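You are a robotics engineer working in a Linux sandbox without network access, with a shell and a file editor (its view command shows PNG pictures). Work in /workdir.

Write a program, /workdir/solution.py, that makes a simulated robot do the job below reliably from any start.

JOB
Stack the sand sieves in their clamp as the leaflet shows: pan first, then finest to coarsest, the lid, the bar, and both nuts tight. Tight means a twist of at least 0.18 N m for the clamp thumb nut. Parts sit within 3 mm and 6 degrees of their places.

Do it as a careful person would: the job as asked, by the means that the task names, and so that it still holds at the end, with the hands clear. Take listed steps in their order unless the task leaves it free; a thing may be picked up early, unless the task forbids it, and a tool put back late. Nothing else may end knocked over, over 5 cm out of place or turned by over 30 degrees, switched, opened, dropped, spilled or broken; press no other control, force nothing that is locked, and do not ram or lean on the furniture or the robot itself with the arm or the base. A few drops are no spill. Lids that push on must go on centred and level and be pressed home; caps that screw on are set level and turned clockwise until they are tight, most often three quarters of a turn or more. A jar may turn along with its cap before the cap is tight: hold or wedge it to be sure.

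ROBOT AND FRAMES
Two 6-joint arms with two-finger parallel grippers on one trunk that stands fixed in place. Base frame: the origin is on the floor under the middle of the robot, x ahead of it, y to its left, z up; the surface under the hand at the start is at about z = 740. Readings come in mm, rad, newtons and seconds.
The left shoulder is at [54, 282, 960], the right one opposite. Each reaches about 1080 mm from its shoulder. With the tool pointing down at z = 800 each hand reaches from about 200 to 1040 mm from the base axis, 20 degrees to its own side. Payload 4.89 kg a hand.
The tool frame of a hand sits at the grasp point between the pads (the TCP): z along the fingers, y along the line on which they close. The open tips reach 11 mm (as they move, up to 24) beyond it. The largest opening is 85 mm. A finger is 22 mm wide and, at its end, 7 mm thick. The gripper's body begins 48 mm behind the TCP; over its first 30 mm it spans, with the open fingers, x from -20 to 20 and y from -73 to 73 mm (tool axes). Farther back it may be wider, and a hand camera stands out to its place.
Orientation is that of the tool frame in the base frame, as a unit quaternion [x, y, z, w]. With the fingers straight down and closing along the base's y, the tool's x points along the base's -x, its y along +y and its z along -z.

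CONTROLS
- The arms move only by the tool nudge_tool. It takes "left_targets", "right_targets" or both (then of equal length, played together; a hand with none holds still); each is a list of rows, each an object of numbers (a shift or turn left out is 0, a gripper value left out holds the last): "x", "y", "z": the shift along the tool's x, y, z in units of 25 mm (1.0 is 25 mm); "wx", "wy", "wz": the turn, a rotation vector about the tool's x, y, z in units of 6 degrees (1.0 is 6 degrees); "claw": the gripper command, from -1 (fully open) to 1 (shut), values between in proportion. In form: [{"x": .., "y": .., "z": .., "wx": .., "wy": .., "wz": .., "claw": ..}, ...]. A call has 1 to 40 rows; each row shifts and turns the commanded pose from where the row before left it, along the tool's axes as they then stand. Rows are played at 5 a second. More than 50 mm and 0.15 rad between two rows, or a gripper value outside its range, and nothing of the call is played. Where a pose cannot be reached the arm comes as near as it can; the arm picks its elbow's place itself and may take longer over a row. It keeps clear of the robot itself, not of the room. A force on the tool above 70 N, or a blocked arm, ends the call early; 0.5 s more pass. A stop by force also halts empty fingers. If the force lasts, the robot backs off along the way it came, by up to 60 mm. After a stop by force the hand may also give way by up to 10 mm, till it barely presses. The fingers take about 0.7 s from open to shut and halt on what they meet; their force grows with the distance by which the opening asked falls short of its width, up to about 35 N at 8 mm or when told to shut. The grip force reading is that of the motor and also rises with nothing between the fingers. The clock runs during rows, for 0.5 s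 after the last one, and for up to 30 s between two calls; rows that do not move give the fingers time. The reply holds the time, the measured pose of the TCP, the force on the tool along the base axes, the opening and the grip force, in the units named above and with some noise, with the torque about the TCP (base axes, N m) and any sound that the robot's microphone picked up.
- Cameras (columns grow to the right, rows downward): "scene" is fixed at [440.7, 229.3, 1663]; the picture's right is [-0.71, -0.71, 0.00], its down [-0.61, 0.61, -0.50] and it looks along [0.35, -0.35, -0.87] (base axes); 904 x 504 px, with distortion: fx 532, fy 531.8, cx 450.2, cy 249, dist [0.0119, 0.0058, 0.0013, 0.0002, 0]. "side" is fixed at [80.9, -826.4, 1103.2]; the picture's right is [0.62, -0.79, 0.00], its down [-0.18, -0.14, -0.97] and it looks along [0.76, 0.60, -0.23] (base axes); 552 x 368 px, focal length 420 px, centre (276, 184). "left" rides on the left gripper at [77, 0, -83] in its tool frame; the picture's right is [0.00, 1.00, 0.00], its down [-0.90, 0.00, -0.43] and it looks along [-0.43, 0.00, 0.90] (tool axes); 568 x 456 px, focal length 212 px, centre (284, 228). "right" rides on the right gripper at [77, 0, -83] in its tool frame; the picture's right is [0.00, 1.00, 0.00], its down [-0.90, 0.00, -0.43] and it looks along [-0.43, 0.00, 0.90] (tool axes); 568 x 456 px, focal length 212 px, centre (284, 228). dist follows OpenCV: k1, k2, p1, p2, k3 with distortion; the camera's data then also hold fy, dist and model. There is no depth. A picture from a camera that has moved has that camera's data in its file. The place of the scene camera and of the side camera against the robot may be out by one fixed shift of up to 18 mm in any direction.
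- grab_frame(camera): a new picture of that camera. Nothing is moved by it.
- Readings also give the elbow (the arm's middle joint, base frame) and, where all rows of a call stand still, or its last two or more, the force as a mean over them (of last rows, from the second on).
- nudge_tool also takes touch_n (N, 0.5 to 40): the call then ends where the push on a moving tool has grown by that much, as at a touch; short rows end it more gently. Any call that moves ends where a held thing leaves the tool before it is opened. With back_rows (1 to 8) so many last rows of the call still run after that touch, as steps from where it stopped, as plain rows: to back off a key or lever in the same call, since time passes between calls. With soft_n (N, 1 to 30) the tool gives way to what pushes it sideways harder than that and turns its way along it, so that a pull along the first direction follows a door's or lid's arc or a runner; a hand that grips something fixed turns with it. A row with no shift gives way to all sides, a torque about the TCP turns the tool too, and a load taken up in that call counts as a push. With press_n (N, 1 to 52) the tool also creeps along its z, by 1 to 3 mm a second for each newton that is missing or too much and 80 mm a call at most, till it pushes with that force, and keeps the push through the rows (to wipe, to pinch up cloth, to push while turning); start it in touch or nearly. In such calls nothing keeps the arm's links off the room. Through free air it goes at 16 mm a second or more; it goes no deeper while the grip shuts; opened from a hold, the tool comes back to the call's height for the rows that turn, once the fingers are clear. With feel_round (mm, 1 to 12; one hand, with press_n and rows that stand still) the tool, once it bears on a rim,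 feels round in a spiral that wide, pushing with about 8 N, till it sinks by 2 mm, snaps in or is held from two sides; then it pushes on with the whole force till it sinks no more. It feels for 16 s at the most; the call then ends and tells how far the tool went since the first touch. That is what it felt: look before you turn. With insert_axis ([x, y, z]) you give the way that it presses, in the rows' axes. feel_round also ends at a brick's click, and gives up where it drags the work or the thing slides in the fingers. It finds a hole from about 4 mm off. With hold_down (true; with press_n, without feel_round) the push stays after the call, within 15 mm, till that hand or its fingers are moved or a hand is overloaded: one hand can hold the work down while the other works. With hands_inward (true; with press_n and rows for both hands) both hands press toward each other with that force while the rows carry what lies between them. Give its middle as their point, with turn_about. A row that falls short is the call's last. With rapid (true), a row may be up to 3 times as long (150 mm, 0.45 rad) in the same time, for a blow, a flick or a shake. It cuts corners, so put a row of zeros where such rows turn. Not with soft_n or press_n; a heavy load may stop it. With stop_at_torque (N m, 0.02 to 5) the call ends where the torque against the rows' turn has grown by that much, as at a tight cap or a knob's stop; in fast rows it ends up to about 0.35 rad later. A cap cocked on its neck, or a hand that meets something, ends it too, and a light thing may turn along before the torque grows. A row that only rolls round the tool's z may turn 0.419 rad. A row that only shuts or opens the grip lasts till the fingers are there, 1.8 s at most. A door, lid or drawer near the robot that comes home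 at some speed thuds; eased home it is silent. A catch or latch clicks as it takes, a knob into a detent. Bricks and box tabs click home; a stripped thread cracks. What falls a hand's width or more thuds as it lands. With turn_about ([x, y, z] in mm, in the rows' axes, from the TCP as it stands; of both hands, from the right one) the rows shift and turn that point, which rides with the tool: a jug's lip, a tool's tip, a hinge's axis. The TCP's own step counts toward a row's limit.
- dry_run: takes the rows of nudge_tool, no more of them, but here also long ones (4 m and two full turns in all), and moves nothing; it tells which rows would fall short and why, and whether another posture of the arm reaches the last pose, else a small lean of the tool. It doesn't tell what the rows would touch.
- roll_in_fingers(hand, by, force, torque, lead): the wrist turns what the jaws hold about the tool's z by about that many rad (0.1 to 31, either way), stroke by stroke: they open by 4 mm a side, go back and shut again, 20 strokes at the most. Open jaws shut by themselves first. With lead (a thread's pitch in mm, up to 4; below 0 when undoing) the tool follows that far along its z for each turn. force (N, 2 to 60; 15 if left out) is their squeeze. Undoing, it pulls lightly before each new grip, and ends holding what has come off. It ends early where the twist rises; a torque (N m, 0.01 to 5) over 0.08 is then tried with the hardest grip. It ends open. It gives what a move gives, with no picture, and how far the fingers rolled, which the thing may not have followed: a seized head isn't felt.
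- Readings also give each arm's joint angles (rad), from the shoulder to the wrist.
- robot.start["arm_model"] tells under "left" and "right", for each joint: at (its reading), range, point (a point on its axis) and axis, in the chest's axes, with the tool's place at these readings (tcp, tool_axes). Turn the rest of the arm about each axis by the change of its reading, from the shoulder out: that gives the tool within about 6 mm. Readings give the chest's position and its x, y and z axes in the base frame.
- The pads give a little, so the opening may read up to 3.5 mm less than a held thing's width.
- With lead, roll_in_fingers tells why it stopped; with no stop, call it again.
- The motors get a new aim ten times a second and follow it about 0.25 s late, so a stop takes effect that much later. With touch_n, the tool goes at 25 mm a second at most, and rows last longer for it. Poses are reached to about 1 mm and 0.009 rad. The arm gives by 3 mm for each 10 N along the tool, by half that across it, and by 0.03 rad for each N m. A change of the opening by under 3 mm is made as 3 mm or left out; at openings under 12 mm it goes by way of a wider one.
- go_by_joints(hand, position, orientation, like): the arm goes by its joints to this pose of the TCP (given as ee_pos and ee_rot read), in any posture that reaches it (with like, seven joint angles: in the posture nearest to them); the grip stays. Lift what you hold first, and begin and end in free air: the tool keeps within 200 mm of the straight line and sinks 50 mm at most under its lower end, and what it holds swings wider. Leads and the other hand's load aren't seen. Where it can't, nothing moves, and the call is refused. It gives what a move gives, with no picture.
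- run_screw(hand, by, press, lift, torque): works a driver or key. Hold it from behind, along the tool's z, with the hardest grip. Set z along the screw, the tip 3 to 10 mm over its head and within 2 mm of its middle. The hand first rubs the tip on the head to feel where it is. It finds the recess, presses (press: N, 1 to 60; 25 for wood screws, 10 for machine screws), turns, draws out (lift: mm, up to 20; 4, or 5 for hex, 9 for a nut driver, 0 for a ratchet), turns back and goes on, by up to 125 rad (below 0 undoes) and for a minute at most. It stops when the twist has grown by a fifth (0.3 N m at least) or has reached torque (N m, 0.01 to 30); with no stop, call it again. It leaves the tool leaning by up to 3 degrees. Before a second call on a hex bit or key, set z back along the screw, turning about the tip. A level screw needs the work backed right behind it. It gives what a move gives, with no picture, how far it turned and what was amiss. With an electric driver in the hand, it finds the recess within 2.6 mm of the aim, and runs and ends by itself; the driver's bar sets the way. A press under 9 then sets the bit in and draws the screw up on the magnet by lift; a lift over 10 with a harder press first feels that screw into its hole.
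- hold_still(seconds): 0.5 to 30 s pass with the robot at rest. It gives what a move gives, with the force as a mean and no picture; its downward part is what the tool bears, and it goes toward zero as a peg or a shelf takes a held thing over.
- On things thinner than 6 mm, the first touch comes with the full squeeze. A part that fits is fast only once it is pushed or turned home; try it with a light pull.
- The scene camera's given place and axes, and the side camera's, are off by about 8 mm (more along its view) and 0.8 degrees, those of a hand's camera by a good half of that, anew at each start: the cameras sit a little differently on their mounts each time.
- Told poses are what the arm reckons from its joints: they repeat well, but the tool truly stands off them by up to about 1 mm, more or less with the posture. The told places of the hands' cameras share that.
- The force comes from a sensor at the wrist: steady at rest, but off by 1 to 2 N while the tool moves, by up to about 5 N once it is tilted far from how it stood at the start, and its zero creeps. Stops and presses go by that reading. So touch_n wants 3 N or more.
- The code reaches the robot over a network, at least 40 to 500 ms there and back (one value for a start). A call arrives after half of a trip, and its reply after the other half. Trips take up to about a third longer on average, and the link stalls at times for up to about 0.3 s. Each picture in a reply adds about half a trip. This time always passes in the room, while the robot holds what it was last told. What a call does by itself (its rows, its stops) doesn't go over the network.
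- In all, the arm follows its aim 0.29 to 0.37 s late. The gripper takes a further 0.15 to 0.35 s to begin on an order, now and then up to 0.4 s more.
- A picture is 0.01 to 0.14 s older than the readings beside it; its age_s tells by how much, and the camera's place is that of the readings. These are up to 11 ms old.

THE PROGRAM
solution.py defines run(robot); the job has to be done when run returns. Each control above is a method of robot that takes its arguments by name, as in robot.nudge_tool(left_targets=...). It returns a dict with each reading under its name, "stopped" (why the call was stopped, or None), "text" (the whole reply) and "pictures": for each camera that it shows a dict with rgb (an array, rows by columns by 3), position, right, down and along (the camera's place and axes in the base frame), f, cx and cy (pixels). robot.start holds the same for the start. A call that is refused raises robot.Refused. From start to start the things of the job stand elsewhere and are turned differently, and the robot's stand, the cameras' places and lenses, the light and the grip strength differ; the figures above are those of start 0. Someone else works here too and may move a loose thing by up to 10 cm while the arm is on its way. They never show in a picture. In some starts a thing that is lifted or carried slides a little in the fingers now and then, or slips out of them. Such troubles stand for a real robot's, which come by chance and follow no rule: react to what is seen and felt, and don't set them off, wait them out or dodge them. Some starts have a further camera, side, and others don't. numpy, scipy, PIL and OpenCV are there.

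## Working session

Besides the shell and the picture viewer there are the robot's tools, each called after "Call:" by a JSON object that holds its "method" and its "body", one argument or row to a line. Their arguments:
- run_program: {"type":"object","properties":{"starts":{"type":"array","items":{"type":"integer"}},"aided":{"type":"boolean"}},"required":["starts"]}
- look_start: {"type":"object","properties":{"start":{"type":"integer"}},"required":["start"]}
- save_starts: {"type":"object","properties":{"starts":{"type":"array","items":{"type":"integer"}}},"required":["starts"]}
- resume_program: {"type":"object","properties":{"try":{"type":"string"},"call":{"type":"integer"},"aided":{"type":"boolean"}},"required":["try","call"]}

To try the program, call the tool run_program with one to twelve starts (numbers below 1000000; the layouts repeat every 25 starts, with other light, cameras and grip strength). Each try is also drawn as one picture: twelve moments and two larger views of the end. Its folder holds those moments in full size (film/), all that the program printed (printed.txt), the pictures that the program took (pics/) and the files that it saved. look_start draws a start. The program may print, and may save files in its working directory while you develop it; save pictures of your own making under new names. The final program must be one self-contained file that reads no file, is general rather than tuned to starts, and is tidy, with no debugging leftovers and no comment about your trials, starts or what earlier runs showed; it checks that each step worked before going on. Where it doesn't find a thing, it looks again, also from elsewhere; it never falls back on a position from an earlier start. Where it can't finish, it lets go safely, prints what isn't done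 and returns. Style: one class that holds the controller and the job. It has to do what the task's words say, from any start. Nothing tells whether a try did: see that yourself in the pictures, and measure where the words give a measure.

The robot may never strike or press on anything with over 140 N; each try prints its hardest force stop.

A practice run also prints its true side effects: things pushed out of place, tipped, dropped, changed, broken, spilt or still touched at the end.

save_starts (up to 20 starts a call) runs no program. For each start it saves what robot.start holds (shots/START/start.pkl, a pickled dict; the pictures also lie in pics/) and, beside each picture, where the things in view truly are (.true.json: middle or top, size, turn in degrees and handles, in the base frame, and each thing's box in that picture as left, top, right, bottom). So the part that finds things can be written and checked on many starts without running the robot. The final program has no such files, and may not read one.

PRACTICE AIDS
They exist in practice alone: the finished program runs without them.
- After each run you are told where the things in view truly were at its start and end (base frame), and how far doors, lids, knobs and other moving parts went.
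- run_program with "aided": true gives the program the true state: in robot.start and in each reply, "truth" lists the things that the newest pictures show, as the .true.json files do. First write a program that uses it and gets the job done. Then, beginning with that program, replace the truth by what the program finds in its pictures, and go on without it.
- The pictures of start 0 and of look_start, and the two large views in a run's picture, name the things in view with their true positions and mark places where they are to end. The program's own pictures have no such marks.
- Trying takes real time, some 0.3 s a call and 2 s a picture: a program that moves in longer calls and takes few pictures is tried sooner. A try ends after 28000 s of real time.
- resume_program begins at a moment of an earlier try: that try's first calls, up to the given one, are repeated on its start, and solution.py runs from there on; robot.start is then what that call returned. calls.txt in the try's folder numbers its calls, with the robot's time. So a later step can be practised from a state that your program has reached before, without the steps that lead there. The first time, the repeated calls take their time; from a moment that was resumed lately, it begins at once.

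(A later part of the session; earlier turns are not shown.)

```bash
cd /workdir; cat src/b_motion.py
```

```text
class SieveStacker:
    """The controller and the job."""

    def __init__(self, robot):
        self.robot = robot
        self.state = robot.start
        chest, axes = vec(*self.state["chest position"]), np.array(self.state["chest axes"])
        self.shoulder = {h: chest + vec(*self.state["arm_model"][h]["point"][0]) @ axes for h in HANDS}
        self.aim = {h: self.pose(h) for h in HANDS}
        self.load = {h: None for h in HANDS}
        self.parts = {}
        self.stacked = []
        self.clamp = None
        self.eye = {h: compose(inverse(self.pose(h)), self.told_pose(self.state["pictures"][h])) for h in HANDS}
        self.mount = {h: np.zeros(6) for h in HANDS}
        self.table_tint = {}
        self.margin = np.zeros(CELLS.shape[:2])
        self.clutter = np.full((1, 1, 1), np.inf)
        self.top_offset = np.zeros(3)
        self.nuts = {}

    # ------------------------------------------------------------------ moving

    def pose(self, hand):
        return vec(*self.state[hand + "_ee_pos"]), Rotation.from_quat(self.state[hand + "_ee_rot"]).as_matrix()

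    def force(self, hand):
        return vec(*self.state[hand + "_ft_force"])

    def torque(self, hand):
        return vec(*self.state[hand + "_ft_torque"])

    def gap(self, hand):
        return self.state[hand + "_finger_gap"]

    def rest(self, seconds=0.6):
        self.state = self.robot.hold_still(seconds=seconds)

    def play(self, hand, poses, opening=None, free=True, **options):
        """Lead the tool through the poses, one row each; tells why it was stopped, if it was."""
        rows, last = [], self.aim[hand]
        for pose in poses:
            shift, rotation = compose(inverse(last), pose)
            values = [*shift / 25.0, *np.degrees(turn_vector(rotation)) / 6.0]
            rows.append(dict(zip(("x", "y", "z", "wx", "wy", "wz"), map(float, values))))
            last = pose
        if opening is not None:
            rows[0]["claw"] = float(np.clip(1 - 2 * opening / FULL_OPENING, -1, 1))
        for i in range(0, len(rows), 40):
            self.state = self.robot.nudge_tool(**{hand + "_targets": rows[i:i + 40]}, **options)
            if self.state["stopped"] or "out of reach" in self.state["text"]:
                self.aim[hand] = self.pose(hand)
                return self.state["stopped"] or "out of reach"
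        if free:
            shift, rotation = compose(inverse(last), self.pose(hand))
            angle = turn_vector(rotation)
            last = compose(last, (shift * (1.0 if norm(shift) > 1.5 else 0.5),
                                  turn(angle * (1.0 if norm(angle) > 0.01 else 0.5))))
        self.aim[hand] = last
        return None

    @staticmethod
    def line(start, end, step=40.0, angle=7.0):
        """Poses from one to another; yaw and tilt are blended apart, so the wrist never rolls the long way."""
        yaws = [yaw_of(pose[1] @ DOWN) for pose in (start, end)]
        tilts = [turn_vector(pose[1] @ DOWN @ spin(yaw).T) for pose, yaw in zip((start, end), yaws)]
        swing = abs(yaws[1] - yaws[0]) + np.degrees(norm(tilts[1] - tilts[0]))
        count = int(max(1, np.ceil(norm(end[0] - start[0]) / step), np.ceil(swing / angle)))
        s = np.arange(1, count + 1) / count
        points = start[0] + s[:, None] * (end[0] - start[0])
        rotations = turn(tilts[0] + s[:, None] * (tilts[1] - tilts[0])) @ spin(yaws[0] + s * (yaws[1] - yaws[0])) @ DOWN
        return list(zip(points, rotations))

    def move(self, hand, pose, step=20.0, **options):
        return self.play(hand, self.line(self.aim[hand], pose, step), **options)

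    def settle(self, hand, pose, within=0.6):
        """Go to a pose in free air and take out what the arm is off by."""
        for _ in range(4):
            self.move(hand, pose)
            if norm(self.pose(hand)[0] - pose[0]) < within:
                break

    def grip(self, hand, opening):
        self.play(hand, [self.aim[hand]] * 3, opening, free=False)

    def travel(self, hand, goal, opening=None):
        """Go to a pose by the shortest of a few detours that is in reach and clear of everything."""
        start = self.aim[hand]
        ends = self.judge(hand, np.array([start[0], goal[0]]), np.array([start[1], goal[1]]), opening)
        want_room, want_slack = min(30.0, ends.room.min() - 2), min(10.0, ends.slack.min() - 1)

        def via(pose, height, back):
            inward = unit((self.shoulder[hand] - pose[0]) * (1, 1, 0))
            return raised((pose[0] + back * inward, pose[1]), max(0.0, TABLE_Z + height - pose[0][2]))

        routes = [[start, via(start, h0, b0), via(goal, h1, b1), goal]
                  for h0, h1 in ((0, 0), (150, 150), (285, 0), (0, 285), (285, 285), (330, 330))
                  for b0 in (0, 60, 150, 260) for b1 in (0, 60, 150, 260)]
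        load = self.load[hand]

        def length(route):  # what is carried had better stay over the table
            astray = load and any(self.look_up(self.margin, compose(pose, load.seat)[0]) == 0 for pose in route[1:3])
            return sum(norm(b[0] - a[0]) for a, b in zip(route, route[1:])) + (400 if astray else 0)

        routes.sort(key=length)
        best, best_room = None, 2.0
        for route in routes:
            legs = [(a, b) for a, b in zip(route, route[1:]) if norm(b[0] - a[0]) > 0 or a is route[1]]
            fine = [pose for a, b in legs for pose in self.line(a, b, 15.0, 5.0)]
            verdict = self.judge(hand, *map(np.array, zip(*fine)), opening)
            if verdict.slack.min() >= want_slack and verdict.room.min() > best_room:
                best, best_room = legs, verdict.room.min()
                if best_room >= want_room:
                    break
        if best is None:
            return "no clear way"
        step = 30.0 if load else 42.0
        poses = [pose for a, b in best for pose in self.line(a, b, step) + [b]]
        return self.play(hand, poses, opening)

    def park(self, hand):
        if norm(self.aim[hand][0] - self.parking(hand)) > 20:
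            self.travel(hand, (self.parking(hand), DOWN))

    def parking(self, hand):
        return self.shoulder[hand] + vec(400, 0, 90)

    def make_way_for(self, hand):
        self.park(HANDS[1 - HANDS.index(hand)])

    def rise(self, hand, height):
        return self.move(hand, raised(self.aim[hand], height))

    # ------------------------------------------------------------------ reach and room

    @staticmethod
    def hand_balls(opening):
        """Balls (x, y, z, radius) in the tool frame that cover the hand; the first twelve are the fingers."""
        half = opening / 2
        back = 13.0 * (opening / FULL_OPENING) ** 3
        balls = [(x, s * (half + 4), z - back, 7) for x in (-5, 5) for s in (-1, 1) for z in (18, 6, -8)]
        for s in (-1, 1):
            balls += [(0, s * (half + 14), -24 - back, 17), (0, s * (32 + 0.65 * half), -42, 19),
                      (0, s * (44 + 0.3 * half), -62, 21)]
        balls += [(0, 0, -72, 28), (84, 0, -95, 21), (56, 0, -108, 11), (-40, 0, -96, 27)]
        balls += [(0, 0, z, 41) for z in (-115, -140, -165, -190, -215)] + [(0, 0, -TOOL_LENGTH, 55)]
        return np.array(balls, float)

    @staticmethod
    def part_balls(kind):
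        if kind == "bar":
            return np.array([(x, 0, 28, 15) for x in np.linspace(-80, 80, 11)] + [(-33, 0, 12, 15), (33, 0, 12, 15)])
        if kind == "nut":
            return np.array([(0, 0, 7, 15.0)])
        return np.column_stack([circle(35, 17, 12), np.full(12, 19.0)])

    def arm_balls(self, hand, points, rotations):
        """For tool poses: the arm's length to spare, the wrist's roll, and balls that cover wrist and forearm."""
        side = 1.0 if hand == "right" else -1.0
        shoulder, axis = self.shoulder[hand], rotations[:, :, 2]
        wrist = points - TOOL_LENGTH * axis
        out = wrist - shoulder
        heading = np.arctan2(out[:, 1], out[:, 0]) - side * np.arcsin(WRIST_OFFSET / norm(out[:, :2]).clip(150))
        across = np.stack([-np.sin(heading), np.cos(heading), 0 * heading], -1)
        link = unit(np.cross(axis, across))
        knuckle = wrist - WRIST_LINK * link
        end = knuckle - side * WRIST_OFFSET * across
        span = norm(end - shoulder)
        along = unit(end - shoulder)
        run = ((span ** 2 + UPPER_ARM ** 2 - FOREARM ** 2) / (2 * span)).clip(0, UPPER_ARM)
        elbow = shoulder + run[:, None] * along + np.sqrt(UPPER_ARM ** 2 - run ** 2)[:, None] * np.cross(along, across)
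        roll = np.degrees(np.arccos(np.clip(-(link * rotations[:, :, 0]).sum(-1), -1, 1)))
        centres = [knuckle, (wrist + knuckle) / 2, (knuckle + end) / 2]
        centres += [end + s * (elbow - end) for s in np.linspace(0, 0.8, 7)]
        return UPPER_ARM + FOREARM - span, roll, np.stack(centres, 1), np.full(len(centres), 60.0)

    def stack_height(self):
        """The height over the table at which the next part comes to rest."""
        rings = sum(name in RINGS for name in self.stacked)
        return (RECESS_FLOOR + RING_PITCH * rings + LID_TOP * ("lid" in self.stacked)
                + BAR_TOP * ("bar" in self.stacked))

    def obstacles(self, without=None):
        """Upright blocks with round corners: (name, pose, half sizes, corner radius, top)."""
        blocks = []
        for name, pose in self.parts.items():
            if name != without:
                kind, flat = kind_of(name), (vec(*pose[0][:2], TABLE_Z), spin(yaw_of(pose[1])))
                half, radius, top = {"ring": ((0, 0), RING_RADIUS, RING_HEIGHT), "lid": ((0, 0), LID_RADIUS, LID_TOP),
                                     "bar": (BAR_HALF, 0, BAR_TOP), "nut": ((0, 0), NUT_RADIUS, NUT_HEIGHT)}[kind]
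                blocks.append((name, flat, half, radius, top + pose[0][2] - TABLE_Z))
                if kind == "lid":
                    blocks.append((name, flat, half, KNOB_RADIUS, KNOB_TOP + pose[0][2] - TABLE_Z))
        if self.clamp is not None:
            blocks.append(("plate", self.clamp, PLATE_HALF, 0, PLATE_TOP))
            blocks.append(("stack", self.clamp, (0, 0), RING_RADIUS, min(self.stack_height() + 6, 180.0)))
            if "bar" in self.stacked:
                blocks.append(("stack", self.clamp, BAR_HALF, 0, self.stack_height()))
            for side in (-1, 1):
                rod = (self.rod(side), self.clamp[1])
                blocks.append(("rod", rod, (0, 0), *((NUT_RADIUS, ROD_TOP + 8) if "bar" in self.stacked
                                                     else (ROD_RADIUS, ROD_TOP))))
        return blocks

    def rod(self, side):
        return self.clamp[0] + side * ROD_OFFSET * self.clamp[1][:, 0]

    @staticmethod
    def distance(points, block):
        _, (origin, rotation), half, radius, top = block
        local = (points - origin) @ rotation
        flat = np.abs(local[..., :2]) - half
        aside = np.hypot(flat[..., 0].clip(0), flat[..., 1].clip(0)) + flat.max(-1).clip(None, 0) - radius
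        above = local[..., 2] - top
        return np.hypot(aside.clip(0), above.clip(0)) + np.maximum(aside, above).clip(None, 0)

    def judge(self, hand, points, rotations, opening=None, without=None, beside=()):
        """Reach to spare, roll and free room at tool poses. The fingers may be close to the blocks in beside."""
        balls = self.hand_balls(self.gap(hand) if opening is None else opening)
        load = self.load[hand]
        if load and not beside:
            held = self.part_balls(kind_of(load.name))
            balls = np.vstack([balls, np.column_stack([load.seat[0] + held[:, :3] @ load.seat[1].T, held[:, 3]])])
        slack, roll, arm, arm_radii = self.arm_balls(hand, points, rotations)
        centres = np.concatenate([points[:, None] + balls[:, :3] @ rotations.transpose(0, 2, 1), arm], 1)
        radii = np.concatenate([balls[:, 3], arm_radii])
        room = (centres[..., 2] - radii - TABLE_Z)[:, 12 * ("table" in beside):].min(1)
        room = np.minimum(room, (self.look_up(self.clutter, centres) - radii).min(1))
        for block in self.obstacles(without):
            room = np.minimum(room, (self.distance(centres, block) - radii)[:, 12 * (block[0] in beside):].min(1))
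        return Record(slack=slack, roll=roll, room=room)

    # ------------------------------------------------------------------ choosing grasps

    @staticmethod
    def grasp(kind, lean, side=1):
        """The tool's pose in the part's frame. It may lean about the line on which the fingers close."""
        rotation = turn(vec(0, -np.radians(lean), 0)) @ DOWN
        offset = 5.0 * np.clip(lean / 30.0, -1, 1)
        height = HOLDS[kind].floor + (PAD_HALF - abs(offset)) * abs(np.sin(np.radians(lean)))
        pinch = vec(0, side * WALL_RADIUS if kind == "ring" else 0, height)
        return pinch - rotation @ vec(offset, 0, TIP), rotation

    def grasps(self, kind):
        """All ways to hold a kind of part, each with a cost that grows with its lean."""
        found = [Record(lean=lean, cant=0, pose=self.grasp(kind, lean, side),
                        cost=abs(lean) / 15 + (lean / 30) ** 2 + (lean < 0))
                 for lean in (0, 10, 20, 30, 38, 46, -15, -30, -45) for side in ((1, -1) if kind == "ring" else (1,))]
        if kind == "bar":  # a far bar can be fetched by two opposite edges
            for lean in (0, 20):
                for cant in (-35, -25, -15, 15, 25, 35):
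                    rotation = turn(vec(np.radians(cant), 0, 0)) @ self.grasp(kind, lean)[1]
                    pose = ((BAR_UNDERSIDE + BAR_TOP) / 2 * UP - rotation @ vec(0, 0, TIP - 10), rotation)
                    found.append(Record(lean=lean, cant=cant, pose=pose, cost=5 + lean / 20 + abs(cant) / 20))
        return found

    def options(self, hand, name):
        """The grasps to choose from; only the present one if the hand holds the part."""
        load = self.load[hand]
        return [Record(cant=0, cost=0, pose=inverse(load.seat))] if load else self.grasps(kind_of(name))

    def site_costs(self, hand, name, origin, yaws, lifts, beside):
        """What it costs to have the part at a place, for each grasp and yaw; infinite where that can't be done."""
        kind, spins, costs = kind_of(name), spin(np.asarray(yaws, float)), []
        for grasp in self.options(hand, name):
            points = (origin + spins @ grasp.pose[0])[:, None] + np.outer(lifts, UP)
            rotations = np.repeat(spins @ grasp.pose[1], len(lifts), 0)
            verdict = self.judge(hand, points.reshape(-1, 3), rotations, HOLDS[kind].opening, name, beside)
            slack, room = (v.reshape(len(yaws), -1).min(1) for v in (verdict.slack, verdict.room))
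            roll = verdict.roll.reshape(len(yaws), -1).max(1)
            cost = ((35 - slack).clip(0) / 12) ** 2 + ((28 - room).clip(0) / 8) ** 2 + (roll / 110) ** 2
            possible = (slack > 8) & (room > 4) & (roll < 160) & (abs(yaw_of(spins)) < 172)
            costs.append(np.where(possible, cost, np.inf))
        return np.array(costs)

    def table_costs(self, hand, name, pose):
        yaws = yaw_of(pose[1]) + vec(0, 180) if name == "bar" else np.arange(-165.0, 166, 15)
        return yaws, self.site_costs(hand, name, pose[0], yaws, (0, 20, 45, 70), ("table",))

    def stack_costs(self, hand, name, origin):
        kind = kind_of(name)
        yaws = yaw_of(self.clamp[1]) + vec(0, 180) if kind == "bar" else np.arange(-170.0, 171, 10)
        lifts = np.linspace(0, self.entry_height(kind), 8 if kind == "ring" else 3)
        beside = ("table", "plate", "stack") + (("rod",) if kind == "nut" else ())
        costs = self.site_costs(hand, name, origin, yaws, lifts, beside)
        costs[[grasp.cant != 0 for grasp in self.options(hand, name)]] = np.inf
        if kind == "nut":
            strokes = [np.roll(np.pad(costs, ((0, 0), (9, 0)), constant_values=np.inf), k, 1)[:, 9:] for k in range(9)]
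            costs = np.mean(strokes, 0)
        return yaws, costs

    def entry_height(self, kind):
        """How far over its place a part is brought in, to be clear of the rods."""
        return ROD_TOP + 18 - self.stack_height() - (BAR_UNDERSIDE - 6 if kind == "bar" else 0)

    def best_transfer(self, hand, name, source, target):
        grasps = self.grasps(kind_of(name))
        total = source[1].min(1) + target[1].min(1) + [grasp.cost for grasp in grasps]
        i = int(np.argmin(total))
        return Record(hand=hand, cost=total[i], grasp=grasps[i].pose, lean=grasps[i].lean, spot=None,
                      pick_yaw=source[0][np.argmin(source[1][i])], place_yaw=target[0][np.argmin(target[1][i])])

    def free_spots(self, name):
        """Places on the table, within reach of both arms, where a part can be set down; the roomiest first."""
        xs, ys = np.meshgrid(np.arange(600.0, 960, 20), np.arange(-560.0, 300, 20))
        origins = np.column_stack([xs.ravel(), ys.ravel(), np.full(xs.size, TABLE_Z)])
        balls, spots = self.part_balls(kind_of(name)), []
        for yaw in (range(0, 180, 30) if name == "bar" else (0,)):
            points = origins[:, None] + (balls[:, :3] * (1, 1, 0)) @ spin(yaw).T
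            room = np.min([self.distance(points, block) for block in self.obstacles(name)], 0)
            room = (np.minimum(room, self.look_up(self.margin, points)) - balls[:, 3]).min(1)
            spots += [(origin, yaw, min(r, 45.0)) for origin, r in zip(origins, room) if r > 14]
        return spots

    def plan(self, name, origin):
        """Choose hand and grasp to bring a part to its place, or else to a spot from which that can be done."""
        picks = {h: self.table_costs(h, name, self.parts[name]) for h in HANDS}
        places = {h: self.stack_costs(h, name, origin) for h in HANDS}
        best = min((self.best_transfer(h, name, picks[h], places[h]) for h in HANDS), key=lambda t: t.cost)
        if best.cost < 7:
            return best
        lean_costs = [grasp.cost for grasp in self.grasps(kind_of(name))]
        first = min(HANDS, key=lambda h: np.min(picks[h][1].min(1) + lean_costs))
        second = min(HANDS, key=lambda h: np.min(places[h][1].min(1) + lean_costs))

        def promise(spot):
            stretch = sum(max(0.0, norm((spot[0] - self.shoulder[h])[:2]) - 850) for h in (first, second))
            return 0.3 * stretch - spot[2] + 0.01 * norm(spot[0] - self.parts[name][0])

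        tried = []
        for spot, yaw, room in sorted(self.free_spots(name), key=promise):
            if any(norm(spot - other) < 50 and yaw == other_yaw for other, other_yaw in tried):
                continue
            tried.append((spot, yaw))
            pose = (spot, spin(yaw))
            leg = self.best_transfer(first, name, picks[first], self.table_costs(first, name, pose))
            onward = self.best_transfer(second, name, self.table_costs(second, name, pose), places[second])
            leg.cost += onward.cost + 4 + (45 - room) / 15
            leg.spot = spot
            if leg.cost < best.cost:
                best = leg
            if len(tried) >= (40 if name == "bar" or not np.isfinite(best.cost) else 5):
                break
        return best if np.isfinite(best.cost) else None
```

```bash
cd /workdir; cat src/c_vision.py
```

```text
    # ------------------------------------------------------------------ seeing

    @staticmethod
    def told_pose(picture):
        axes = np.column_stack([picture[key] for key in ("right", "down", "along")])
        return vec(*picture["position"]), Rotation.from_matrix(axes).as_matrix()

    def snap(self, hand):
        """A picture from a hand's camera, with its tints (log of red and of blue over green) and what the hand hides."""
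        picture = self.robot.grab_frame(camera=hand)["pictures"][hand]
        image = cv2.GaussianBlur(picture["rgb"].astype(np.float32), (0, 0), 0.6)
        logs, told = np.log(image + 6), self.told_pose(picture)
        view = Record(hand=hand, told=told, tool=compose(told, inverse(self.eye[hand])), image=image,
                      tint=logs[..., ::2] - logs[..., 1:2], focal=picture["f"], centre=vec(picture["cx"], picture["cy"]))
        view.clear = np.zeros(image.shape[:2], np.float32)
        view.clear[3:-3, 3:-3] = 1
        for corners in self.hand_hulls(self.gap(hand)):
            self.blot(view.clear, view, placed(view.tool, corners))
        view.beyond, load = view.clear.copy(), self.load[hand]
        if load:
            top = self.outline(load.name)[:, :3] * (1.06, 1.06, 1)
            self.blot(view.beyond, view, placed(compose(view.tool, load.seat), np.vstack([top, top * (1, 1, 0)])))
        return view

    @staticmethod
    def hand_hulls(opening):
        """Corner points, in the tool frame, of convex pieces that cover the gripper as its camera sees it."""
        half, tip = opening / 2, TIP - 13.0 * (opening / FULL_OPENING) ** 3
        pieces = [[(12, half - 1, tip + 1), (12, half + 8, tip + 1), (12, half + 15, tip - 10),
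                   (12, half + 17, tip - 45), (12, half - 1, tip - 45)],
                  [(20, half + 2, tip - 38), (20, half + 20, tip - 38), (20, 26, -90), (20, 2, -90)],
                  [(14, half + 18, tip - 40), (14, half + 32, tip - 42), (14, 62 + 0.3 * half, -78), (14, 20, -95)],
                  [(22, 0, -50), (22, 36, -50), (38, 42, -80), (38, 0, -80)]]
        return [vec(*[(sx * x, sy * y, z) for x, y, z in piece for sx in (-1, 1)]) for piece in pieces for sy in (-1, 1)]

    def camera(self, view):
        return shifted(view.told, self.mount[view.hand])

    def project(self, view, points):
        position, axes = self.camera(view)
        local = (points - position) @ axes
        return (view.centre + view.focal * local[..., :2] / local[..., 2:].clip(5)).clip(-9999, 9999)

    def blot(self, mask, view, corners):
        cv2.fillConvexPoly(mask, cv2.convexHull(self.project(view, corners).round().astype(np.int32)), 0)

    @staticmethod
    @cache
    def outline(name):
        """A thing's edges, as rows of a point, the way the edge runs there, and its sort."""
        def arc(radius, z, count, x=0.0, sort=STEP):
            return np.column_stack([circle(radius, z, count, x), np.cross(UP, circle(1, 0, count)), np.full(count, sort)])

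        def frame(half, z, corner, pitch):
            return np.array([[*spin(90.0 * quarter) @ (out, s, z), *spin(90.0 * quarter)[:, 1], STEP]
                             for quarter, (out, along) in enumerate((half, half[::-1]) * 2)
                             for s in np.linspace(corner - along, along - corner, int(2 * along / pitch) + 2)])

        ends = (-ROD_OFFSET, ROD_OFFSET)
        if name in RINGS:
            walls = [(50.0, 7.3)] + [(49.9, 12.8)] * (name != "pan")
            edges = [arc(49.0, RING_HEIGHT, 72, sort=GLINT)] + [arc(*wall, 48, sort=WALL) for wall in walls]
        elif name == "lid":
            edges = [arc(LID_RADIUS, LID_TOP, 72)]
        elif name == "bar":
            edges = [frame(BAR_HALF, BAR_TOP, 3, 5)] + [arc(3.7, BAR_TOP, 8, x) for x in ends]
        elif name in NUTS:
            edges = [arc(NUT_RADIUS - 0.6, NUT_HEIGHT, 24), arc(ROD_RADIUS, NUT_HEIGHT, 8)]
        else:
            edges = [frame(PLATE_HALF, PLATE_TOP, 14, 6), arc(47.6, PLATE_TOP, 36)]
            edges += [arc(7.0, PLATE_TOP + 2.5, 8, x) for x in ends]
        return np.vstack(edges)

    def in_sight(self, view, thing):
        """Those of a thing's edge points that the picture shows."""
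        model = self.outline(thing.name)
        points, load = placed(thing.pose, model[:, :3]), self.load[view.hand]
        back = unit(self.camera(view)[0] - points)
        facing = (back * (np.cross(model[:, 3:6], UP) @ thing.pose[1].T)).sum(1)
        seen = sample(view.clear if load and load.name == thing.name else view.beyond, self.project(view, points)) > 0.99
        seen &= (model[:, 6] != WALL) | (facing * view.focal / norm(self.camera(view)[0] - points) > 0.45)
        rays = points[:, None] + back[:, None] * np.arange(4.0, 200, 6)[:, None]
        for block in self.obstacles(thing.name):
            if block[0] not in ("plate", "rod") and norm((block[1][0] - thing.pose[0])[:2]) < 250 and seen.any():
                seen[seen] = self.distance(rays[seen], block).min(1) > -1
        return model[seen]

    def match(self, view, thing, reach):
        """Find a thing's edges within reach (pixels) of where they should show.

        Gives how far off each is, how distinct it is, and how it moves with the camera's and the thing's pose.
        """
        model = self.in_sight(view, thing)
        if len(model) < 12:
            return None
        points = placed(thing.pose, model[:, :3])
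        pixels = self.project(view, points)
        normals = unit(self.project(view, placed(thing.pose, model[:, :3] + model[:, 3:6])) - pixels) @ [[0, 1], [-1, 0]]
        steps = np.arange(-reach - 4, reach + 4.1, 0.5)
        colour = sample(view.image, pixels[:, None] + steps[:, None] * normals[:, None])
        change = colour[:, 5:-3] - colour[:, 3:-5]
        edge = np.hypot(change.mean(-1), 3 * change.std(-1))
        gold = colour @ vec((0.5, 0.5, -0.4), (0.6, 0.6, -1.2)).T
        line = (gold[:, 4:-4] - np.maximum(gold[:, :-8], gold[:, 8:])).max(-1).clip(0)
        strength = np.where(model[:, 6:] == GLINT, line, edge) / (colour.mean((1, 2))[:, None] + 30)
        steps, rows = steps[4:-4], np.arange(len(model))
        shifts = np.stack(np.meshgrid(*[np.arange(-reach, reach + 0.1, 0.5)] * 2), -1).reshape(-1, 2)
        shifts = shifts[norm(shifts) <= reach]
        across = shifts @ normals.T
        votes = np.tanh(strength / 0.15)[rows, np.round(2 * (across - steps[0])).astype(int)].mean(1)
        near = strength * np.exp(-0.5 * ((steps - across[np.argmax(votes)][:, None]) / min(2.0, 1 + reach / 4)) ** 2)
        k = np.argmax(near, 1).clip(2, len(steps) - 3)
        k += np.argmax([strength[rows, k + i] for i in (-1, 0, 1)], 0) - 1
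        before, peak, after = (strength[rows, k + i] for i in (-1, 0, 1))
        offset = steps[k] + 0.25 * (after - before) / (2 * peak - before - after).clip(1e-6)
        weight = np.tanh(peak / 0.08) ** 2 * (peak >= np.maximum(before, after))
        position, axes = self.camera(view)
        local = (points - position) @ axes
        slope = np.column_stack([normals, -(normals * local[:, :2]).sum(1) / local[:, 2]]) * view.focal / local[:, 2:]
        own = slope @ axes.T @ thing.pose[1]
        return Record(offset=offset.clip(steps[0], steps[-1]), weight=weight, model=model, pixels=pixels, normals=normals,
                      slopes=np.hstack([-slope, np.cross(slope, local), own, np.cross(model[:, :3], own)]))

    def fit(self, views, things, reaches, calibrate=False):
        """Move the things, and if asked the cameras on their mounts, till their edges lie on those in the pictures.

        Each thing has a name, a pose and how far each of its six freedoms may be off. It is given the
        number and the share of its edge points that were found.
        """
        spread = np.concatenate([2 * (ON_MOUNT if calibrate else (1e-6,) * 6)] + [t.spread for t in things])
        moved = np.zeros(len(spread))
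        for reach in reaches:
            found = [(view, i, self.match(view, thing, reach)) for view in views for i, thing in enumerate(things)]
            found = [entry for entry in found if entry[2]]
            step = np.zeros(len(spread))
            for width in (reach, reach / 2, reach / 4, 0, 0, 0):
                normal, pull = np.diag(spread ** -2.0), -moved / spread ** 2
                for view, i, edges in found:
                    columns = np.r_[6 * HANDS.index(view.hand) + np.arange(6), 12 + 6 * i + np.arange(6)]
                    edges.miss = edges.offset - edges.slopes @ step[columns]
                    weighted = edges.slopes.T * edges.weight / (1 + (edges.miss / max(width, 0.6)) ** 2) ** 2
                    normal[np.ix_(columns, columns)] += weighted @ edges.slopes
                    pull[columns] += weighted @ edges.offset
                step = np.linalg.solve(normal, pull)
            moved += step
            for i, hand in enumerate(HANDS):
                self.mount[hand] = self.mount[hand] + step[6 * i:6 * i + 6]
            for i, thing in enumerate(things):
                thing.pose = shifted(thing.pose, step[12 + 6 * i:18 + 6 * i])
                hits = np.concatenate([[0.0]] + [e.weight * (abs(e.miss) < 1.0) for _, j, e in found if j == i])
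                thing.share, thing.hits = hits.mean(), hits.sum()
        return found

    # ------------------------------------------------------------------ finding things

    def tints(self, view, points):
        """The tints at these points against the table's own, and whether the points are near and in the clear."""
        pixels = self.project(view, points)
        seen = (sample(view.beyond, pixels) > 0.99) & (norm(points - view.told[0]) < 640)
        return sample(view.tint, pixels) - self.table_tint.get(view.hand, 0), seen

    def overhead(self, views, height):
        """For each cell at a height over the table: how many views show it, as bare table, and as grey."""
        counts = np.zeros((3, *CELLS.shape[:2]), np.float32)
        for view in views:
            tint, seen = self.tints(view, CELLS + height * UP)
            counts += [seen, seen & (norm(tint) < 0.16), seen & (norm(tint - GREY) < 0.16)]
        return counts

    def likeness(self, views, kind):
        """How well a kind of thing fills its outline at each cell, with bare table round it; and its best yaw there."""
        half, radius, height, depth = SHAPES[kind]
        seen, bare, grey = self.overhead(views, height)
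        size = int((np.hypot(*half) + radius + 18) / CELL)
        patch = np.stack(np.meshgrid(*[CELL * np.arange(-size, size + 1)] * 2, 0, indexing="ij"), -1)[:, :, 0]

        def share(counts, kernel):
            kernel = (kernel / kernel.sum()).astype(np.float32)
            hits, total = (cv2.filter2D(c, -1, kernel, borderType=cv2.BORDER_CONSTANT) for c in (counts, seen))
            return hits / np.maximum(total, 0.6)

        yaws, scores = np.arange(0.0, 180, 5 if half[0] else 180), []
        for yaw in yaws:
            out = self.distance(patch, (kind, (np.zeros(3), spin(yaw)), half, radius, np.inf))
            inside = share(seen - bare if kind == "ring" else grey, (out > -depth) & (out < -2))
            scores.append(inside * share(bare, (out > 5) & (out < 16)))
        return np.max(scores, 0), yaws[np.argmax(scores, 0)]

    def identify(self, views, origin):
        """Tell pan, sieves and lid apart by the tints of wall, floor and middle."""
        found = [[], [], []]
        for view in views:
            wall = circle(RING_RADIUS - 1, 21, 72)
            facing = (unit(self.camera(view)[0] - origin - wall) * circle(1, 0, 72)).sum(1)
            for tints, points, good in zip(found, (wall, circle(24, 10, 24), circle(6, KNOB_TOP, 8)), (facing > 0.3, True, True)):
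                tint, seen = self.tints(view, origin + points)
                tints += list(tint[seen & good])
        if min(map(len, found)) < 6:
            return None
        wall, floor, middle = (np.median(tints, 0) for tints in found)
        misses = {name: norm(vec(*wall, floor[1], middle[1]) - tints) for name, tints in TINTS.items()}
        name = min(misses, key=misses.get)
        return name if misses[name] < 0.7 else None

    def detect(self, views, calibrate=False):
        """Find the clamp and the parts that lie on the table, as far as the views show them; the surest first."""
        things, vacant = [], np.ones(CELLS.shape[:2], bool)
        for kind, count in (("clamp", 1), ("ring", 7), ("bar", 2), ("nut", 4)):
            score, yaws = self.likeness(views, kind)
            for _ in range(count):
                cell = np.unravel_index(np.argmax(score * vacant), score.shape)
                if score[cell] * vacant[cell] < 0.3:
                    break
                pose = (CELLS[cell], spin(yaws[cell]))
                things.append(Record(kind=kind, name=NUTS[0] if kind == "nut" else kind, pose=pose, spread=ON_TABLE))
                vacant &= self.distance(CELLS, (kind, pose, *SHAPES[kind][:2], np.inf)) > 12
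                score *= norm(CELLS - pose[0]) > (80 if kind == "ring" else 25)
        for reaches in ((9, 5, 2), (4, 2, 2)):
            for thing in things:
                if thing.kind == "ring":
                    thing.name = self.identify(views, thing.pose[0])
            things = [thing for thing in things if thing.name]
            self.fit(views, things, reaches, calibrate)
        return sorted(filter(self.believable, things), key=lambda thing: -thing.share)

    @staticmethod
    def believable(thing):
        return thing.hits > 10 and thing.share > (0.38 if thing.name in RINGS else 0.55)

    def sight(self, view, name, pose, spread, reach=12):
        """The pose of a thing that should be at about this pose, or None if the picture doesn't show it there."""
        thing = Record(name=name, pose=pose, spread=spread)
        self.fit([view], [thing], (reach, 4, 2))
        return thing.pose if self.believable(thing) else None

    def register(self, things):
        """Take note of what was found on the table; gives the names."""
        taken = self.stacked + [load.name for load in self.load.values() if load]
        noted = []
        for thing in things:
            if thing.name == "clamp" and "clamp" not in noted:
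                if self.clamp and self.clamp[1][:, 0] @ thing.pose[1][:, 0] < 0:
                    thing.pose = (thing.pose[0], spin(180.0) @ thing.pose[1])
                self.clamp = thing.pose
            elif thing.name not in (*NUTS, *taken, *noted):
                self.parts[thing.name] = thing.pose
            else:
                continue
            noted.append(thing.name)
        nuts = [thing.pose for thing in things if thing.name in NUTS][:2]
        pairs = [(norm(self.parts[name][0] - pose[0]) if name in self.parts else 150.0, name, i)
                 for name in NUTS if name not in taken for i, pose in enumerate(nuts)]
        for _, name, i in sorted(pairs):
            if name not in noted and nuts[i]:
                self.parts[name], nuts[i] = nuts[i], None
                noted.append(name)
        return noted

    def map_table(self, views):
        """Note how far each cell is from the table's edge, and how far each spot over it is from other things on it."""
        seen, bare, _ = self.overhead(views, 0)
        known = np.min([self.distance(CELLS, block) for block in self.obstacles()], 0) < 30
        labels = ndimage.label(ndimage.binary_opening(bare > 0.25 * seen, iterations=2) | known)[0]
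        top = labels == 1 + np.argmax(np.bincount(labels.ravel())[1:])
        self.margin = CELL * ndimage.distance_transform_edt(np.pad(top, 1))[1:-1, 1:-1]
        hull = cv2.fillConvexPoly(np.zeros(top.shape, np.uint8), cv2.convexHull(cv2.findNonZero(np.uint8(top))), 1)
        layers = [ndimage.binary_opening(ndimage.binary_erosion(hull, iterations=6) & ~top & (seen > 0), iterations=2)]
        for height in np.arange(1, 8) * LAYER:
            layers.append(layers[-1] & (self.overhead(views, height - LAYER / 2)[1] == 0))
        solid = np.stack(layers + [np.zeros_like(top)] * 5, -1)
        if solid.any():
            self.clutter = ndimage.distance_transform_edt(~solid, (CELL, CELL, LAYER)).astype(np.float32)

    @staticmethod
    def look_up(grid, points):
        index = np.round((points - CELLS[0, 0]) / (CELL, CELL, LAYER)).astype(int)
        return grid[tuple(index[..., i].clip(0, size - 1) for i, size in enumerate(grid.shape))]
```

```bash
cd /workdir; cat src/d_job.py src/e_nuts.py; cat dev/trace.py
```

```text
    # ------------------------------------------------------------------ looking round

    def look_from(self, hand, x, y, yaw, lean):
        """A picture from high over the table, from as near to that place as the arm can be."""
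        rotation = spin(float(yaw)) @ turn(vec(0, -np.radians(lean), 0)) @ DOWN
        points = np.linspace(vec(x, y, LOOK_HEIGHT), self.parking(hand), 30)
        opening = None if self.load[hand] else FULL_OPENING
        verdict = self.judge(hand, points, np.array([rotation] * len(points)), opening)
        self.make_way_for(hand)
        self.travel(hand, (points[np.argmax((verdict.slack > 15) & (verdict.room > 25))], rotation), opening)
        return self.snap(hand)

    def survey(self, ahead=0, aside=0, turned=0):
        return [self.look_from(hand, x + ahead, y + aside, yaw + turned, lean)
                for hand in HANDS for x, y, yaw, lean in LOOKOUTS[hand]]

    def take_stock(self):
        """Find everything, and with it where the cameras truly sit on the hands."""
        views = self.survey()
        for hand in HANDS:
            middle = [self.tints(view, CELLS[50:130, 60:320]) for view in views if view.hand == hand]
            self.table_tint[hand] = np.median(np.vstack([tint[seen] for tint, seen in middle]), 0)
        for change in ((50, 110, 25), (-50, -110, -25), None):
            noted = self.register(self.detect(views, calibrate=True))
            missing = [name for name in ("clamp", *PARTS) if name not in noted]
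            if not missing:
                return self.map_table(views)
            if change is None:
                raise RuntimeError("found no " + " and no ".join(missing))
            self.parts, self.clamp = {}, None
            views += self.survey(*change)

    def search(self, name, hand):
        """Find a thing that isn't where it was: first from a few sides of that place, then all over the table."""
        spot = (self.clamp if name == "clamp" else self.parts[name])[0]
        outward = spot - self.shoulder[hand]
        views = []
        for swing in (0, 45, -45):
            yaw = np.degrees(np.arctan2(outward[1], outward[0])) + swing
            views.append(self.look_from(hand, *(spot - 70 * spin(yaw)[:, 0])[:2], yaw, 20))
            if len(views) > 1 and name in self.register(self.detect(views)):
                return
        if self.load[hand]:
            self.put_aside(hand)
        for change in ((0, 0, 0), (50, 110, 25), (-50, -110, -25)):
            if name in self.register(self.detect(self.survey(*change))):
                return
        raise RuntimeError(f"can't find the {name} any more")

    # ------------------------------------------------------------------ taking and carrying

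    def take(self, name, transfer):
        """Close in on a part, making sure on the way that it is still there; grip it and lift it."""
        hand, hold, planned = transfer.hand, HOLDS[kind_of(name)], self.parts[name]

        def grasp():
            origin, rotation = self.parts[name]
            return compose((origin, rotation @ planned[1].T @ spin(transfer.pick_yaw)), transfer.grasp)

        self.make_way_for(hand)
        if self.travel(hand, raised(grasp(), 70), hold.opening):
            self.park(hand)
            return False
        for height in (30, 0):
            pose = self.sight(self.snap(hand), name, self.parts[name], ON_TABLE)
            self.parts[name] = pose or self.parts[name]
            if pose is None or norm(pose[0] - planned[0]) > 6:
                break
            if height == 0:
                self.settle(hand, raised(grasp(), 30), 0.8)
            self.move(hand, raised(grasp(), height), 5, touch_n=6)
            if abs(self.pose(hand)[0][2] - grasp()[0][2] - height) > 3:
                pose = None
                break
        else:
            self.grip(hand, 0)
            self.load[hand] = Record(name=name, seat=compose(inverse(self.pose(hand)), compose(grasp(), inverse(transfer.grasp))))
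            del self.parts[name]
            if self.holding(hand):
                self.rise(hand, 70)
            return self.check_load(hand) is not None
        self.move(hand, (vec(*self.aim[hand][0][:2], grasp()[0][2] + 70), self.aim[hand][1]))
        if pose is None:
            self.search(name, hand)
        return False

    def holding(self, hand):
        low, high = HOLDS[kind_of(self.load[hand].name)].gap
        return low < self.gap(hand) < high

    def held_pose(self, hand):
        return compose(self.pose(hand), self.load[hand].seat)

    def tool_for(self, hand, pose):
        """Where the tool has to be for what it holds to be at this pose."""
        return compose(pose, inverse(self.load[hand].seat))

    def check_load(self, hand):
        """See how the part sits in the fingers now, and give the picture. None if it is gone; it is then looked for."""
        load = self.load[hand]
        if self.holding(hand):
            view = self.snap(hand)
            pinch = vec(0, 0, TIP - 10)
            for swing, reach in ((0, 14), (0, 30), (12, 20), (-12, 20), (25, 20), (-25, 20)):
                rotation = turn(vec(0, np.radians(swing), 0))
                guess = compose(view.tool, compose((pinch - rotation @ pinch, rotation), load.seat))
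                pose = self.sight(view, load.name, guess, IN_HAND, reach)
                if pose:
                    load.seat = compose(inverse(view.tool), pose)
                    break
            self.rest(0.5)
            if self.holding(hand):
                return view
        self.let_go(hand)
        self.rise(hand, max(0.0, TABLE_Z + 110 - self.aim[hand][0][2]))
        self.search(load.name, hand)
        return None

    def let_go(self, hand):
        """Open the fingers; the part is taken to be on the table below till it is seen elsewhere."""
        name, (origin, rotation) = self.load[hand].name, self.held_pose(hand)
        self.grip(hand, HOLDS[kind_of(name)].release)
        self.load[hand] = None
        self.parts[name] = (vec(*origin[:2], TABLE_Z), spin(yaw_of(rotation)))

    def lower(self, hand, depth, touch=3.5):
        """Go straight down by that much, or till the tool bears on something."""
        self.rest(0.5)
        free, end = self.force(hand), raised(self.aim[hand], -depth)
        for _ in range(4):
            if not self.move(hand, end, 1.0, touch_n=touch, free=False) or not self.holding(hand):
                break
            self.rest(0.5)
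            if (self.force(hand) - free)[2] > 0.4 * touch:
                break

    def set_down(self, hand, pose):
        if self.travel(hand, self.tool_for(hand, raised(pose, 70))) == "no clear way":
            return False
        if self.check_load(hand):
            self.move(hand, self.tool_for(hand, raised(pose, 10)), 5, touch_n=6)
            self.lower(hand, 18)
            self.let_go(hand)
            self.rise(hand, 70)
        return True

    def put_aside(self, hand):
        """Set what the hand holds down on a free spot of the table."""
        name, here = self.load[hand].name, self.held_pose(hand)[0]
        for spot, yaw, _ in sorted(self.free_spots(name), key=lambda s: 0.1 * norm(s[0] - here) - s[2])[:200]:
            yaws, costs = self.table_costs(hand, name, (spot, spin(float(yaw))))
            if costs.min() < 8 and self.set_down(hand, (spot, spin(yaws[np.argmin(costs)]))):
                return
        raise RuntimeError(f"found no room to set the {name} down")

    # ------------------------------------------------------------------ stacking

    def place_of(self, name):
        """Where a part's underside belongs; a ring or the lid goes into the ring below as that stands."""
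        foot = self.rod(self.nuts[name].side) if name in NUTS else self.clamp[0] + self.top_offset * (name != "bar")
        return foot + self.stack_height() * UP

    def bring(self, hand):
        """Carry the held part to over its place, which is checked from there. Gives the part's yaw, or None."""
        name = self.load[hand].name
        for _ in range(4):
            yaws, costs = self.stack_costs(hand, name, self.place_of(name))
            yaw, planned = yaws[np.argmin(costs)], self.clamp
            over = raised((self.place_of(name), spin(yaw)), self.entry_height(kind_of(name)))
            if not np.isfinite(costs.min()) or self.travel(hand, self.tool_for(hand, over)) == "no clear way":
                return None
            view = self.check_load(hand)
            if view is None:
                return None
            pose = self.sight(view, "clamp", self.clamp, ON_TABLE if len(self.stacked) < 6 else WELL_KNOWN)
            if pose:
                self.clamp = pose
            else:
                self.search("clamp", hand)
                if not self.load[hand]:
                    return None
            if norm(self.held_pose(hand)[0] - over[0]) < 5 and norm(self.clamp[0] - planned[0]) < 4 or (
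                    pose is None and norm(self.clamp[0] - planned[0]) < 4
                    and not self.travel(hand, self.tool_for(hand, over))):
                return yaw - yaw_of(planned[1])
        return None

    def nest(self, hand, yaw):
        """Lower the held part into its place; where it lands on an edge, try again a little to one side."""
        name = self.load[hand].name
        catch, home = {"bar": (ROD_TOP - self.stack_height() - BAR_UNDERSIDE, 11.5),
                       "nut": (ROD_TOP - self.stack_height(), ROD_TOP - self.stack_height() - 2.5)
                       }.get(kind_of(name), (RING_HEIGHT - RING_PITCH, 2.8))

        def over(nudge, height):
            return self.tool_for(hand, (self.place_of(name) + nudge + height * UP, spin(yaw) @ self.clamp[1]))

        for nudge in np.vstack([np.zeros((2, 3)), circle(1.5, 0, 6), circle(3.0, 0, 10)]):
            self.move(hand, over(nudge, catch + 9), 6, touch_n=8)
            view = self.check_load(hand)
            if view is None:
                return False
            self.clamp = self.sight(view, "clamp", self.clamp, WELL_KNOWN, 5) or self.clamp
            self.settle(hand, over(nudge, catch + 4), 0.5)
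            self.lower(hand, catch + 8)
            if name in NUTS and self.holding(hand) and (self.held_pose(hand)[0] - self.place_of(name))[2] > home:
                self.play(hand, [self.aim[hand]] * 3, press_n=6, feel_round=4,
                          insert_axis=[float(v) for v in -self.aim[hand][1][2]])
                self.aim[hand] = self.pose(hand)
            if self.check_load(hand) is None:
                return False
            height = (self.held_pose(hand)[0] - self.place_of(name))[2]
            if height < home:
                return True
            self.rise(hand, max(0.0, catch + 4 - height))
        self.move(hand, over(0, self.entry_height(kind_of(name))))
        return False

    def leave(self, hand):
        """Let go of a nested part and see that it sits right."""
        name, rotation = self.load[hand].name, self.held_pose(hand)[1]
        self.let_go(hand)
        del self.parts[name]
        self.rise(hand, 45)
        view = self.snap(hand)
        self.rise(hand, max(0.0, self.entry_height(kind_of(name)) - 45))
        self.clamp = self.sight(view, "clamp", self.clamp, WELL_KNOWN, 5) or self.clamp
        pose = self.sight(view, name, (self.place_of(name), spin(yaw_of(rotation))), ON_STACK)
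        if pose is None or abs(pose[0] - self.place_of(name))[2] > 2.8 or tilt_of(pose[1]) > 4:
            raise RuntimeError(f"the {name} doesn't sit right")
        offset = (pose[0] - self.clamp[0]) * (1, 1, 0)
        self.top_offset = unit(offset) * max(0.0, norm(offset) - 0.5)

    def install(self, name):
        """Fetch a part, by way of a spot in between if need be, and put it in its place."""
        for _ in range(12):
            transfer = self.plan(name, self.place_of(name))
            if transfer is None:
                raise RuntimeError(f"no hand can bring the {name} to its place")
            hand = transfer.hand
            if not self.take(name, transfer):
                continue
            if transfer.spot is not None:
                self.set_down(hand, (transfer.spot, spin(transfer.place_yaw)))
            elif (yaw := self.bring(hand)) is not None and self.nest(hand, yaw):
                if name in NUTS:
                    self.start_nut(hand)
                else:
                    self.leave(hand)
                self.stacked.append(name)
                return
            if self.load[hand]:
                self.put_aside(hand)
        raise RuntimeError(f"the {name} wouldn't go into its place")

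    # ------------------------------------------------------------------ the nuts

    def share_rods(self):
        """Give each nut the rod that is the easier to bring it to."""
        def cost(name, side):
            transfer = self.plan(name, self.rod(side) + self.stack_height() * UP)
            return transfer.cost if transfer else 1e3

        side = min((1, -1), key=lambda s: cost(NUTS[0], s) + cost(NUTS[1], -s))
        self.nuts = {name: Record(name=name, side=s) for name, s in zip(NUTS, (side, -side))}

    def start_nut(self, hand):
        """Run a nut that sits on the tip of its rod down to just over the bar."""
        nut = self.nuts[self.load[hand].name]
        origin, rotation = self.held_pose(hand)
        nut.hand, nut.origin, nut.yaw, nut.gripped, nut.turned = hand, origin, yaw_of(rotation), True, 0.0
        nut.grasp = compose(inverse((origin, spin(nut.yaw))), self.pose(hand))
        yaws = nut.yaw + np.arange(-180.0, 181, 10)
        good = (self.site_costs(hand, nut.name, origin, yaws, (0, 35), ("table", "plate", "stack", "rod"))[0] < 12) & (abs(yaws) < 172)
        good[18] = True
        runs = ndimage.label(good)[0]
        span = yaws[runs == runs[18]]
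        nut.low = max(span[0], min(nut.yaw - 90, span[-1] - 180))
        nut.high = min(span[-1], nut.low + 180)
        nut.free = None
        self.load[hand] = None
        self.screw(nut, 5.5 * 360, 0.12)
        self.quit_nut(nut)

    def nut_tool(self, nut, yaw, lift=0.0):
        return compose((nut.origin + lift * UP, spin(yaw)), nut.grasp)

    def wrench(self, nut, readings):
        """Force on the tool and twist about the nut's axis, in axes that turn with the tool."""
        total = np.zeros(4)
        for _ in range(readings):
            self.rest(0.5)
            force = self.force(nut.hand)
            twist = self.torque(nut.hand) + np.cross(self.pose(nut.hand)[0] - nut.origin, force) / 1000
            total += (*force @ spin(nut.yaw), twist[2])
        return total / readings

    def regrip(self, nut):
        """Open, swing back to the start of a stroke and grip the nut anew."""
        hand = nut.hand
        self.grip(hand, HOLDS["nut"].release)
        yaws = np.linspace(nut.yaw, nut.high, int((nut.high - nut.yaw) / 8) + 2)[1:]
        self.play(hand, [self.nut_tool(nut, yaw) for yaw in yaws], free=False)
        nut.yaw = nut.high
        nut.free = self.wrench(nut, 2)
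        self.grip(hand, 0)
        nut.gripped = True

    def screw(self, nut, degrees, limit):
        """Turn a nut clockwise, stroke by stroke, by that much or till its twist reaches the limit. Gives the twist."""
        hand, goal, twist = nut.hand, nut.turned + degrees, 0.0
        while nut.turned < goal - 1 and twist < limit:
            if not nut.gripped or nut.yaw < nut.low + 5:
                self.regrip(nut)
            angle = min(nut.yaw - nut.low, goal - nut.turned, 180 if twist < 0.08 else 20)
            steps = np.linspace(0, angle, int(angle / 8) + 2)[1:]
            poses = [self.nut_tool(nut, nut.yaw - step, -THREAD_PITCH * step / 360) for step in steps]
            stopped = self.play(hand, poses, free=False, stop_at_torque=0.15)
            if stopped:
                angle = nut.yaw - yaw_of(self.pose(hand)[1] @ nut.grasp[1].T)
            nut.yaw, nut.turned = nut.yaw - angle, nut.turned + max(angle, 2.0)
            nut.origin = nut.origin - THREAD_PITCH * angle / 360 * UP
            if nut.free is not None:
                load = self.wrench(nut, 2) - nut.free
                twist = load[3]
                nut.origin = nut.origin + spin(nut.yaw) @ (load[:3] * (0.1, 0.1, 0)).clip(-0.7, 0.7)
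        return twist

    def quit_nut(self, nut):
        self.grip(nut.hand, HOLDS["nut"].release)
        nut.gripped = False
        self.rise(nut.hand, 35)

    def tighten(self):
        """Tighten the nuts in turn, a little at a time, so that the bar stays level."""
        tight = 0
        for visit in range(14):
            nut = self.nuts[NUTS[visit % 2]]
            self.make_way_for(nut.hand)
            nut.yaw = nut.high
            if self.travel(nut.hand, self.nut_tool(nut, nut.yaw, 35), HOLDS["nut"].release):
                continue
            self.move(nut.hand, self.nut_tool(nut, nut.yaw), 5, touch_n=6)
            before = nut.turned
            twist = self.screw(nut, 180, TIGHT_TWIST)
            self.quit_nut(nut)
            tight = tight + 1 if twist >= TIGHT_TWIST else 0
            if tight == 2:
                return
        raise RuntimeError("the nuts didn't come tight")

    # ------------------------------------------------------------------ the job

    def work(self):
        try:
            self.take_stock()
            for name in PARTS:
                if name == NUTS[0]:
                    self.share_rods()
                self.install(name)
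            self.tighten()
            print("The sieves are stacked and both nuts are tight.")
        except (RuntimeError, self.robot.Refused) as trouble:
            left = [name for name in PARTS if name not in self.stacked]
            print(f"Not done: {trouble}. Not in place: {', '.join(left) or 'nothing'}; the nuts are not known to be tight.")
        for hand in HANDS:
            if self.load[hand]:
                self.put_aside(hand)
            self.park(hand)


def run(robot):
    SieveStacker(robot).work()


import pickle, builtins, time, traceback
NAMES={'catch pan':'pan','blue sieve':'blue','green sieve':'green','yellow sieve':'yellow','red sieve':'red','sieve lid':'lid','clamp bar':'bar','sieve clamp':'clamp'}
def log(*a):
    with open('log.txt','a') as f: builtins.print(*a,file=f)
def r1(v,n=1): return np.round(v,n).tolist()
class X(SieveStacker):
    n=0; calls=0; truth=None
    def __init__(s,robot):
        class R:
            def __getattr__(q,k):
                f=getattr(robot,k)
                if k in('start','Refused'): return f
                def g(**kw):
                    s.calls+=1; r=f(**kw)
                    if k=='grab_frame':
                        s.truth=r.get('truth'); s.last=dict(r['pictures'][kw['camera']],cam=kw['camera'])
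                    return r
                return g
        super().__init__(R())
    def L(s,*a): log('[%d t%.0f p%d]'%(s.calls,s.state['t'],s.n-1),*a)
    def snap(s,hand):
        v=super().snap(hand); d=s.last
        d.update(tag=sys._getframe(1).f_code.co_name+' '+(s.load[hand].name if s.load[hand] else ''),read={k:x for k,x in s.state.items() if k.startswith(('left_','right_'))},truth=s.truth,stacked=list(s.stacked),
                 mem=dict(parts=dict(s.parts),clamp=s.clamp,mount=dict(s.mount),table_tint=dict(s.table_tint),load={h:l and Record(**vars(l)) for h,l in s.load.items()}))
        pickle.dump(d,open('p%03d.pkl'%s.n,'wb')); s.n+=1
        return v
    def play(s,hand,poses,opening=None,free=True,**o):
        r=super().play(hand,poses,opening,free,**o)
        if 'feel_round' in o: s.L('   feel',[l[:160] for l in s.state['text'].split('\n') if 'touch' in l or 'felt' in l])
        elif r and not('touch_n' in o and sys._getframe(2).f_code.co_name=='lower'): s.L('   STOP',sys._getframe(2).f_code.co_name,str(r)[:110],'F',s.state[hand+'_ft_force'],'gap',s.gap(hand))
        snd=[l[:120] for l in s.state['text'].split('\n') if 'sound' in l.lower() or 'heard' in l.lower() or 'microphone' in l.lower()]
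        if snd: s.L('   SOUND',snd)
        return r
    def travel(s,hand,goal,opening=None):
        r=super().travel(hand,goal,opening)
        if r=='no clear way': s.L('   NOWAY',sys._getframe(1).f_code.co_name,hand,r1(s.aim[hand][0],0),r1(goal[0],0))
        return r
    def register(s,things):
        r=super().register(things); s.L('register',' '.join('%s(%.0f,%.0f)%.2f'%(t.name[:3],*t.pose[0][:2],t.share) for t in things)); return r
    def plan(s,name,origin):
        t0=time.time(); p=super().plan(name,origin)
        s.L('PLAN',name,p and (p.hand,'lean',p.lean,round(p.pick_yaw),round(p.place_yaw),p.spot is not None and r1(p.spot[:2],0),'cost %.1f'%p.cost),'%.1fs'%(time.time()-t0)); return p
    def sight(s,view,name,pose,spread,reach=12):
        th=Record(name=name,pose=pose,spread=spread); s.fit([view],[th],(reach,4,2)); ok=s.believable(th)
        d=compose(inverse(pose),th.pose); who=sys._getframe(1).f_code.co_name
        tr=[t for t in s.truth or [] if NAMES.get(t['name'])==name or (name in NUTS and 'nut' in t['name'])]
        t=tr and min(tr,key=lambda t:norm(vec(*t['centre'])-pose[0]))
        if not ok or norm(d[0])>1.2 or who=='leave' or VERBOSE:
            s.L('   see',who,name,'OK' if ok else 'NO','q%.2f n%d'%(th.share,th.hits),'d',r1(d[0]),r1(np.degrees(turn_vector(d[1]))),'at',r1(th.pose[0]),'tilt %.1f'%tilt_of(th.pose[1]),*(['true',t['centre'],t['tilt']] if t else []))
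        return th.pose if ok else None
    def search(s,name,hand): s.L('SEARCH',name,sys._getframe(1).f_code.co_name,'gap',s.gap(hand)); return super().search(name,hand)
    def put_aside(s,hand): s.L('ASIDE',sys._getframe(1).f_code.co_name); return super().put_aside(hand)
    def lower(s,hand,depth,touch=3.5):
        super().lower(hand,depth,touch); n=s.load[hand].name
        s.L('   lowered',n,r1(s.held_pose(hand)[0]-s.place_of(n)),'F',s.state[hand+'_ft_force'],'gap',s.gap(hand))
    def wrench(s,nut,n):
        w=super().wrench(nut,n)
        if sys._getframe(1).f_code.co_name=='screw': s.L('   %s turned %.0f yaw %.0f [%.0f..%.0f]'%(nut.name[:3],nut.turned,nut.yaw,nut.low,nut.high),r1(w-nut.free,2),'o',r1(nut.origin),'gap',s.gap(nut.hand))
        return w
import sys
VERBOSE=False
def run(robot):
    s=X(robot); t0=time.time()
    try: s.work()
    except Exception: log(traceback.format_exc()); raise
    s.L('END',s.stacked,'%.0fs'%(time.time()-t0))
```

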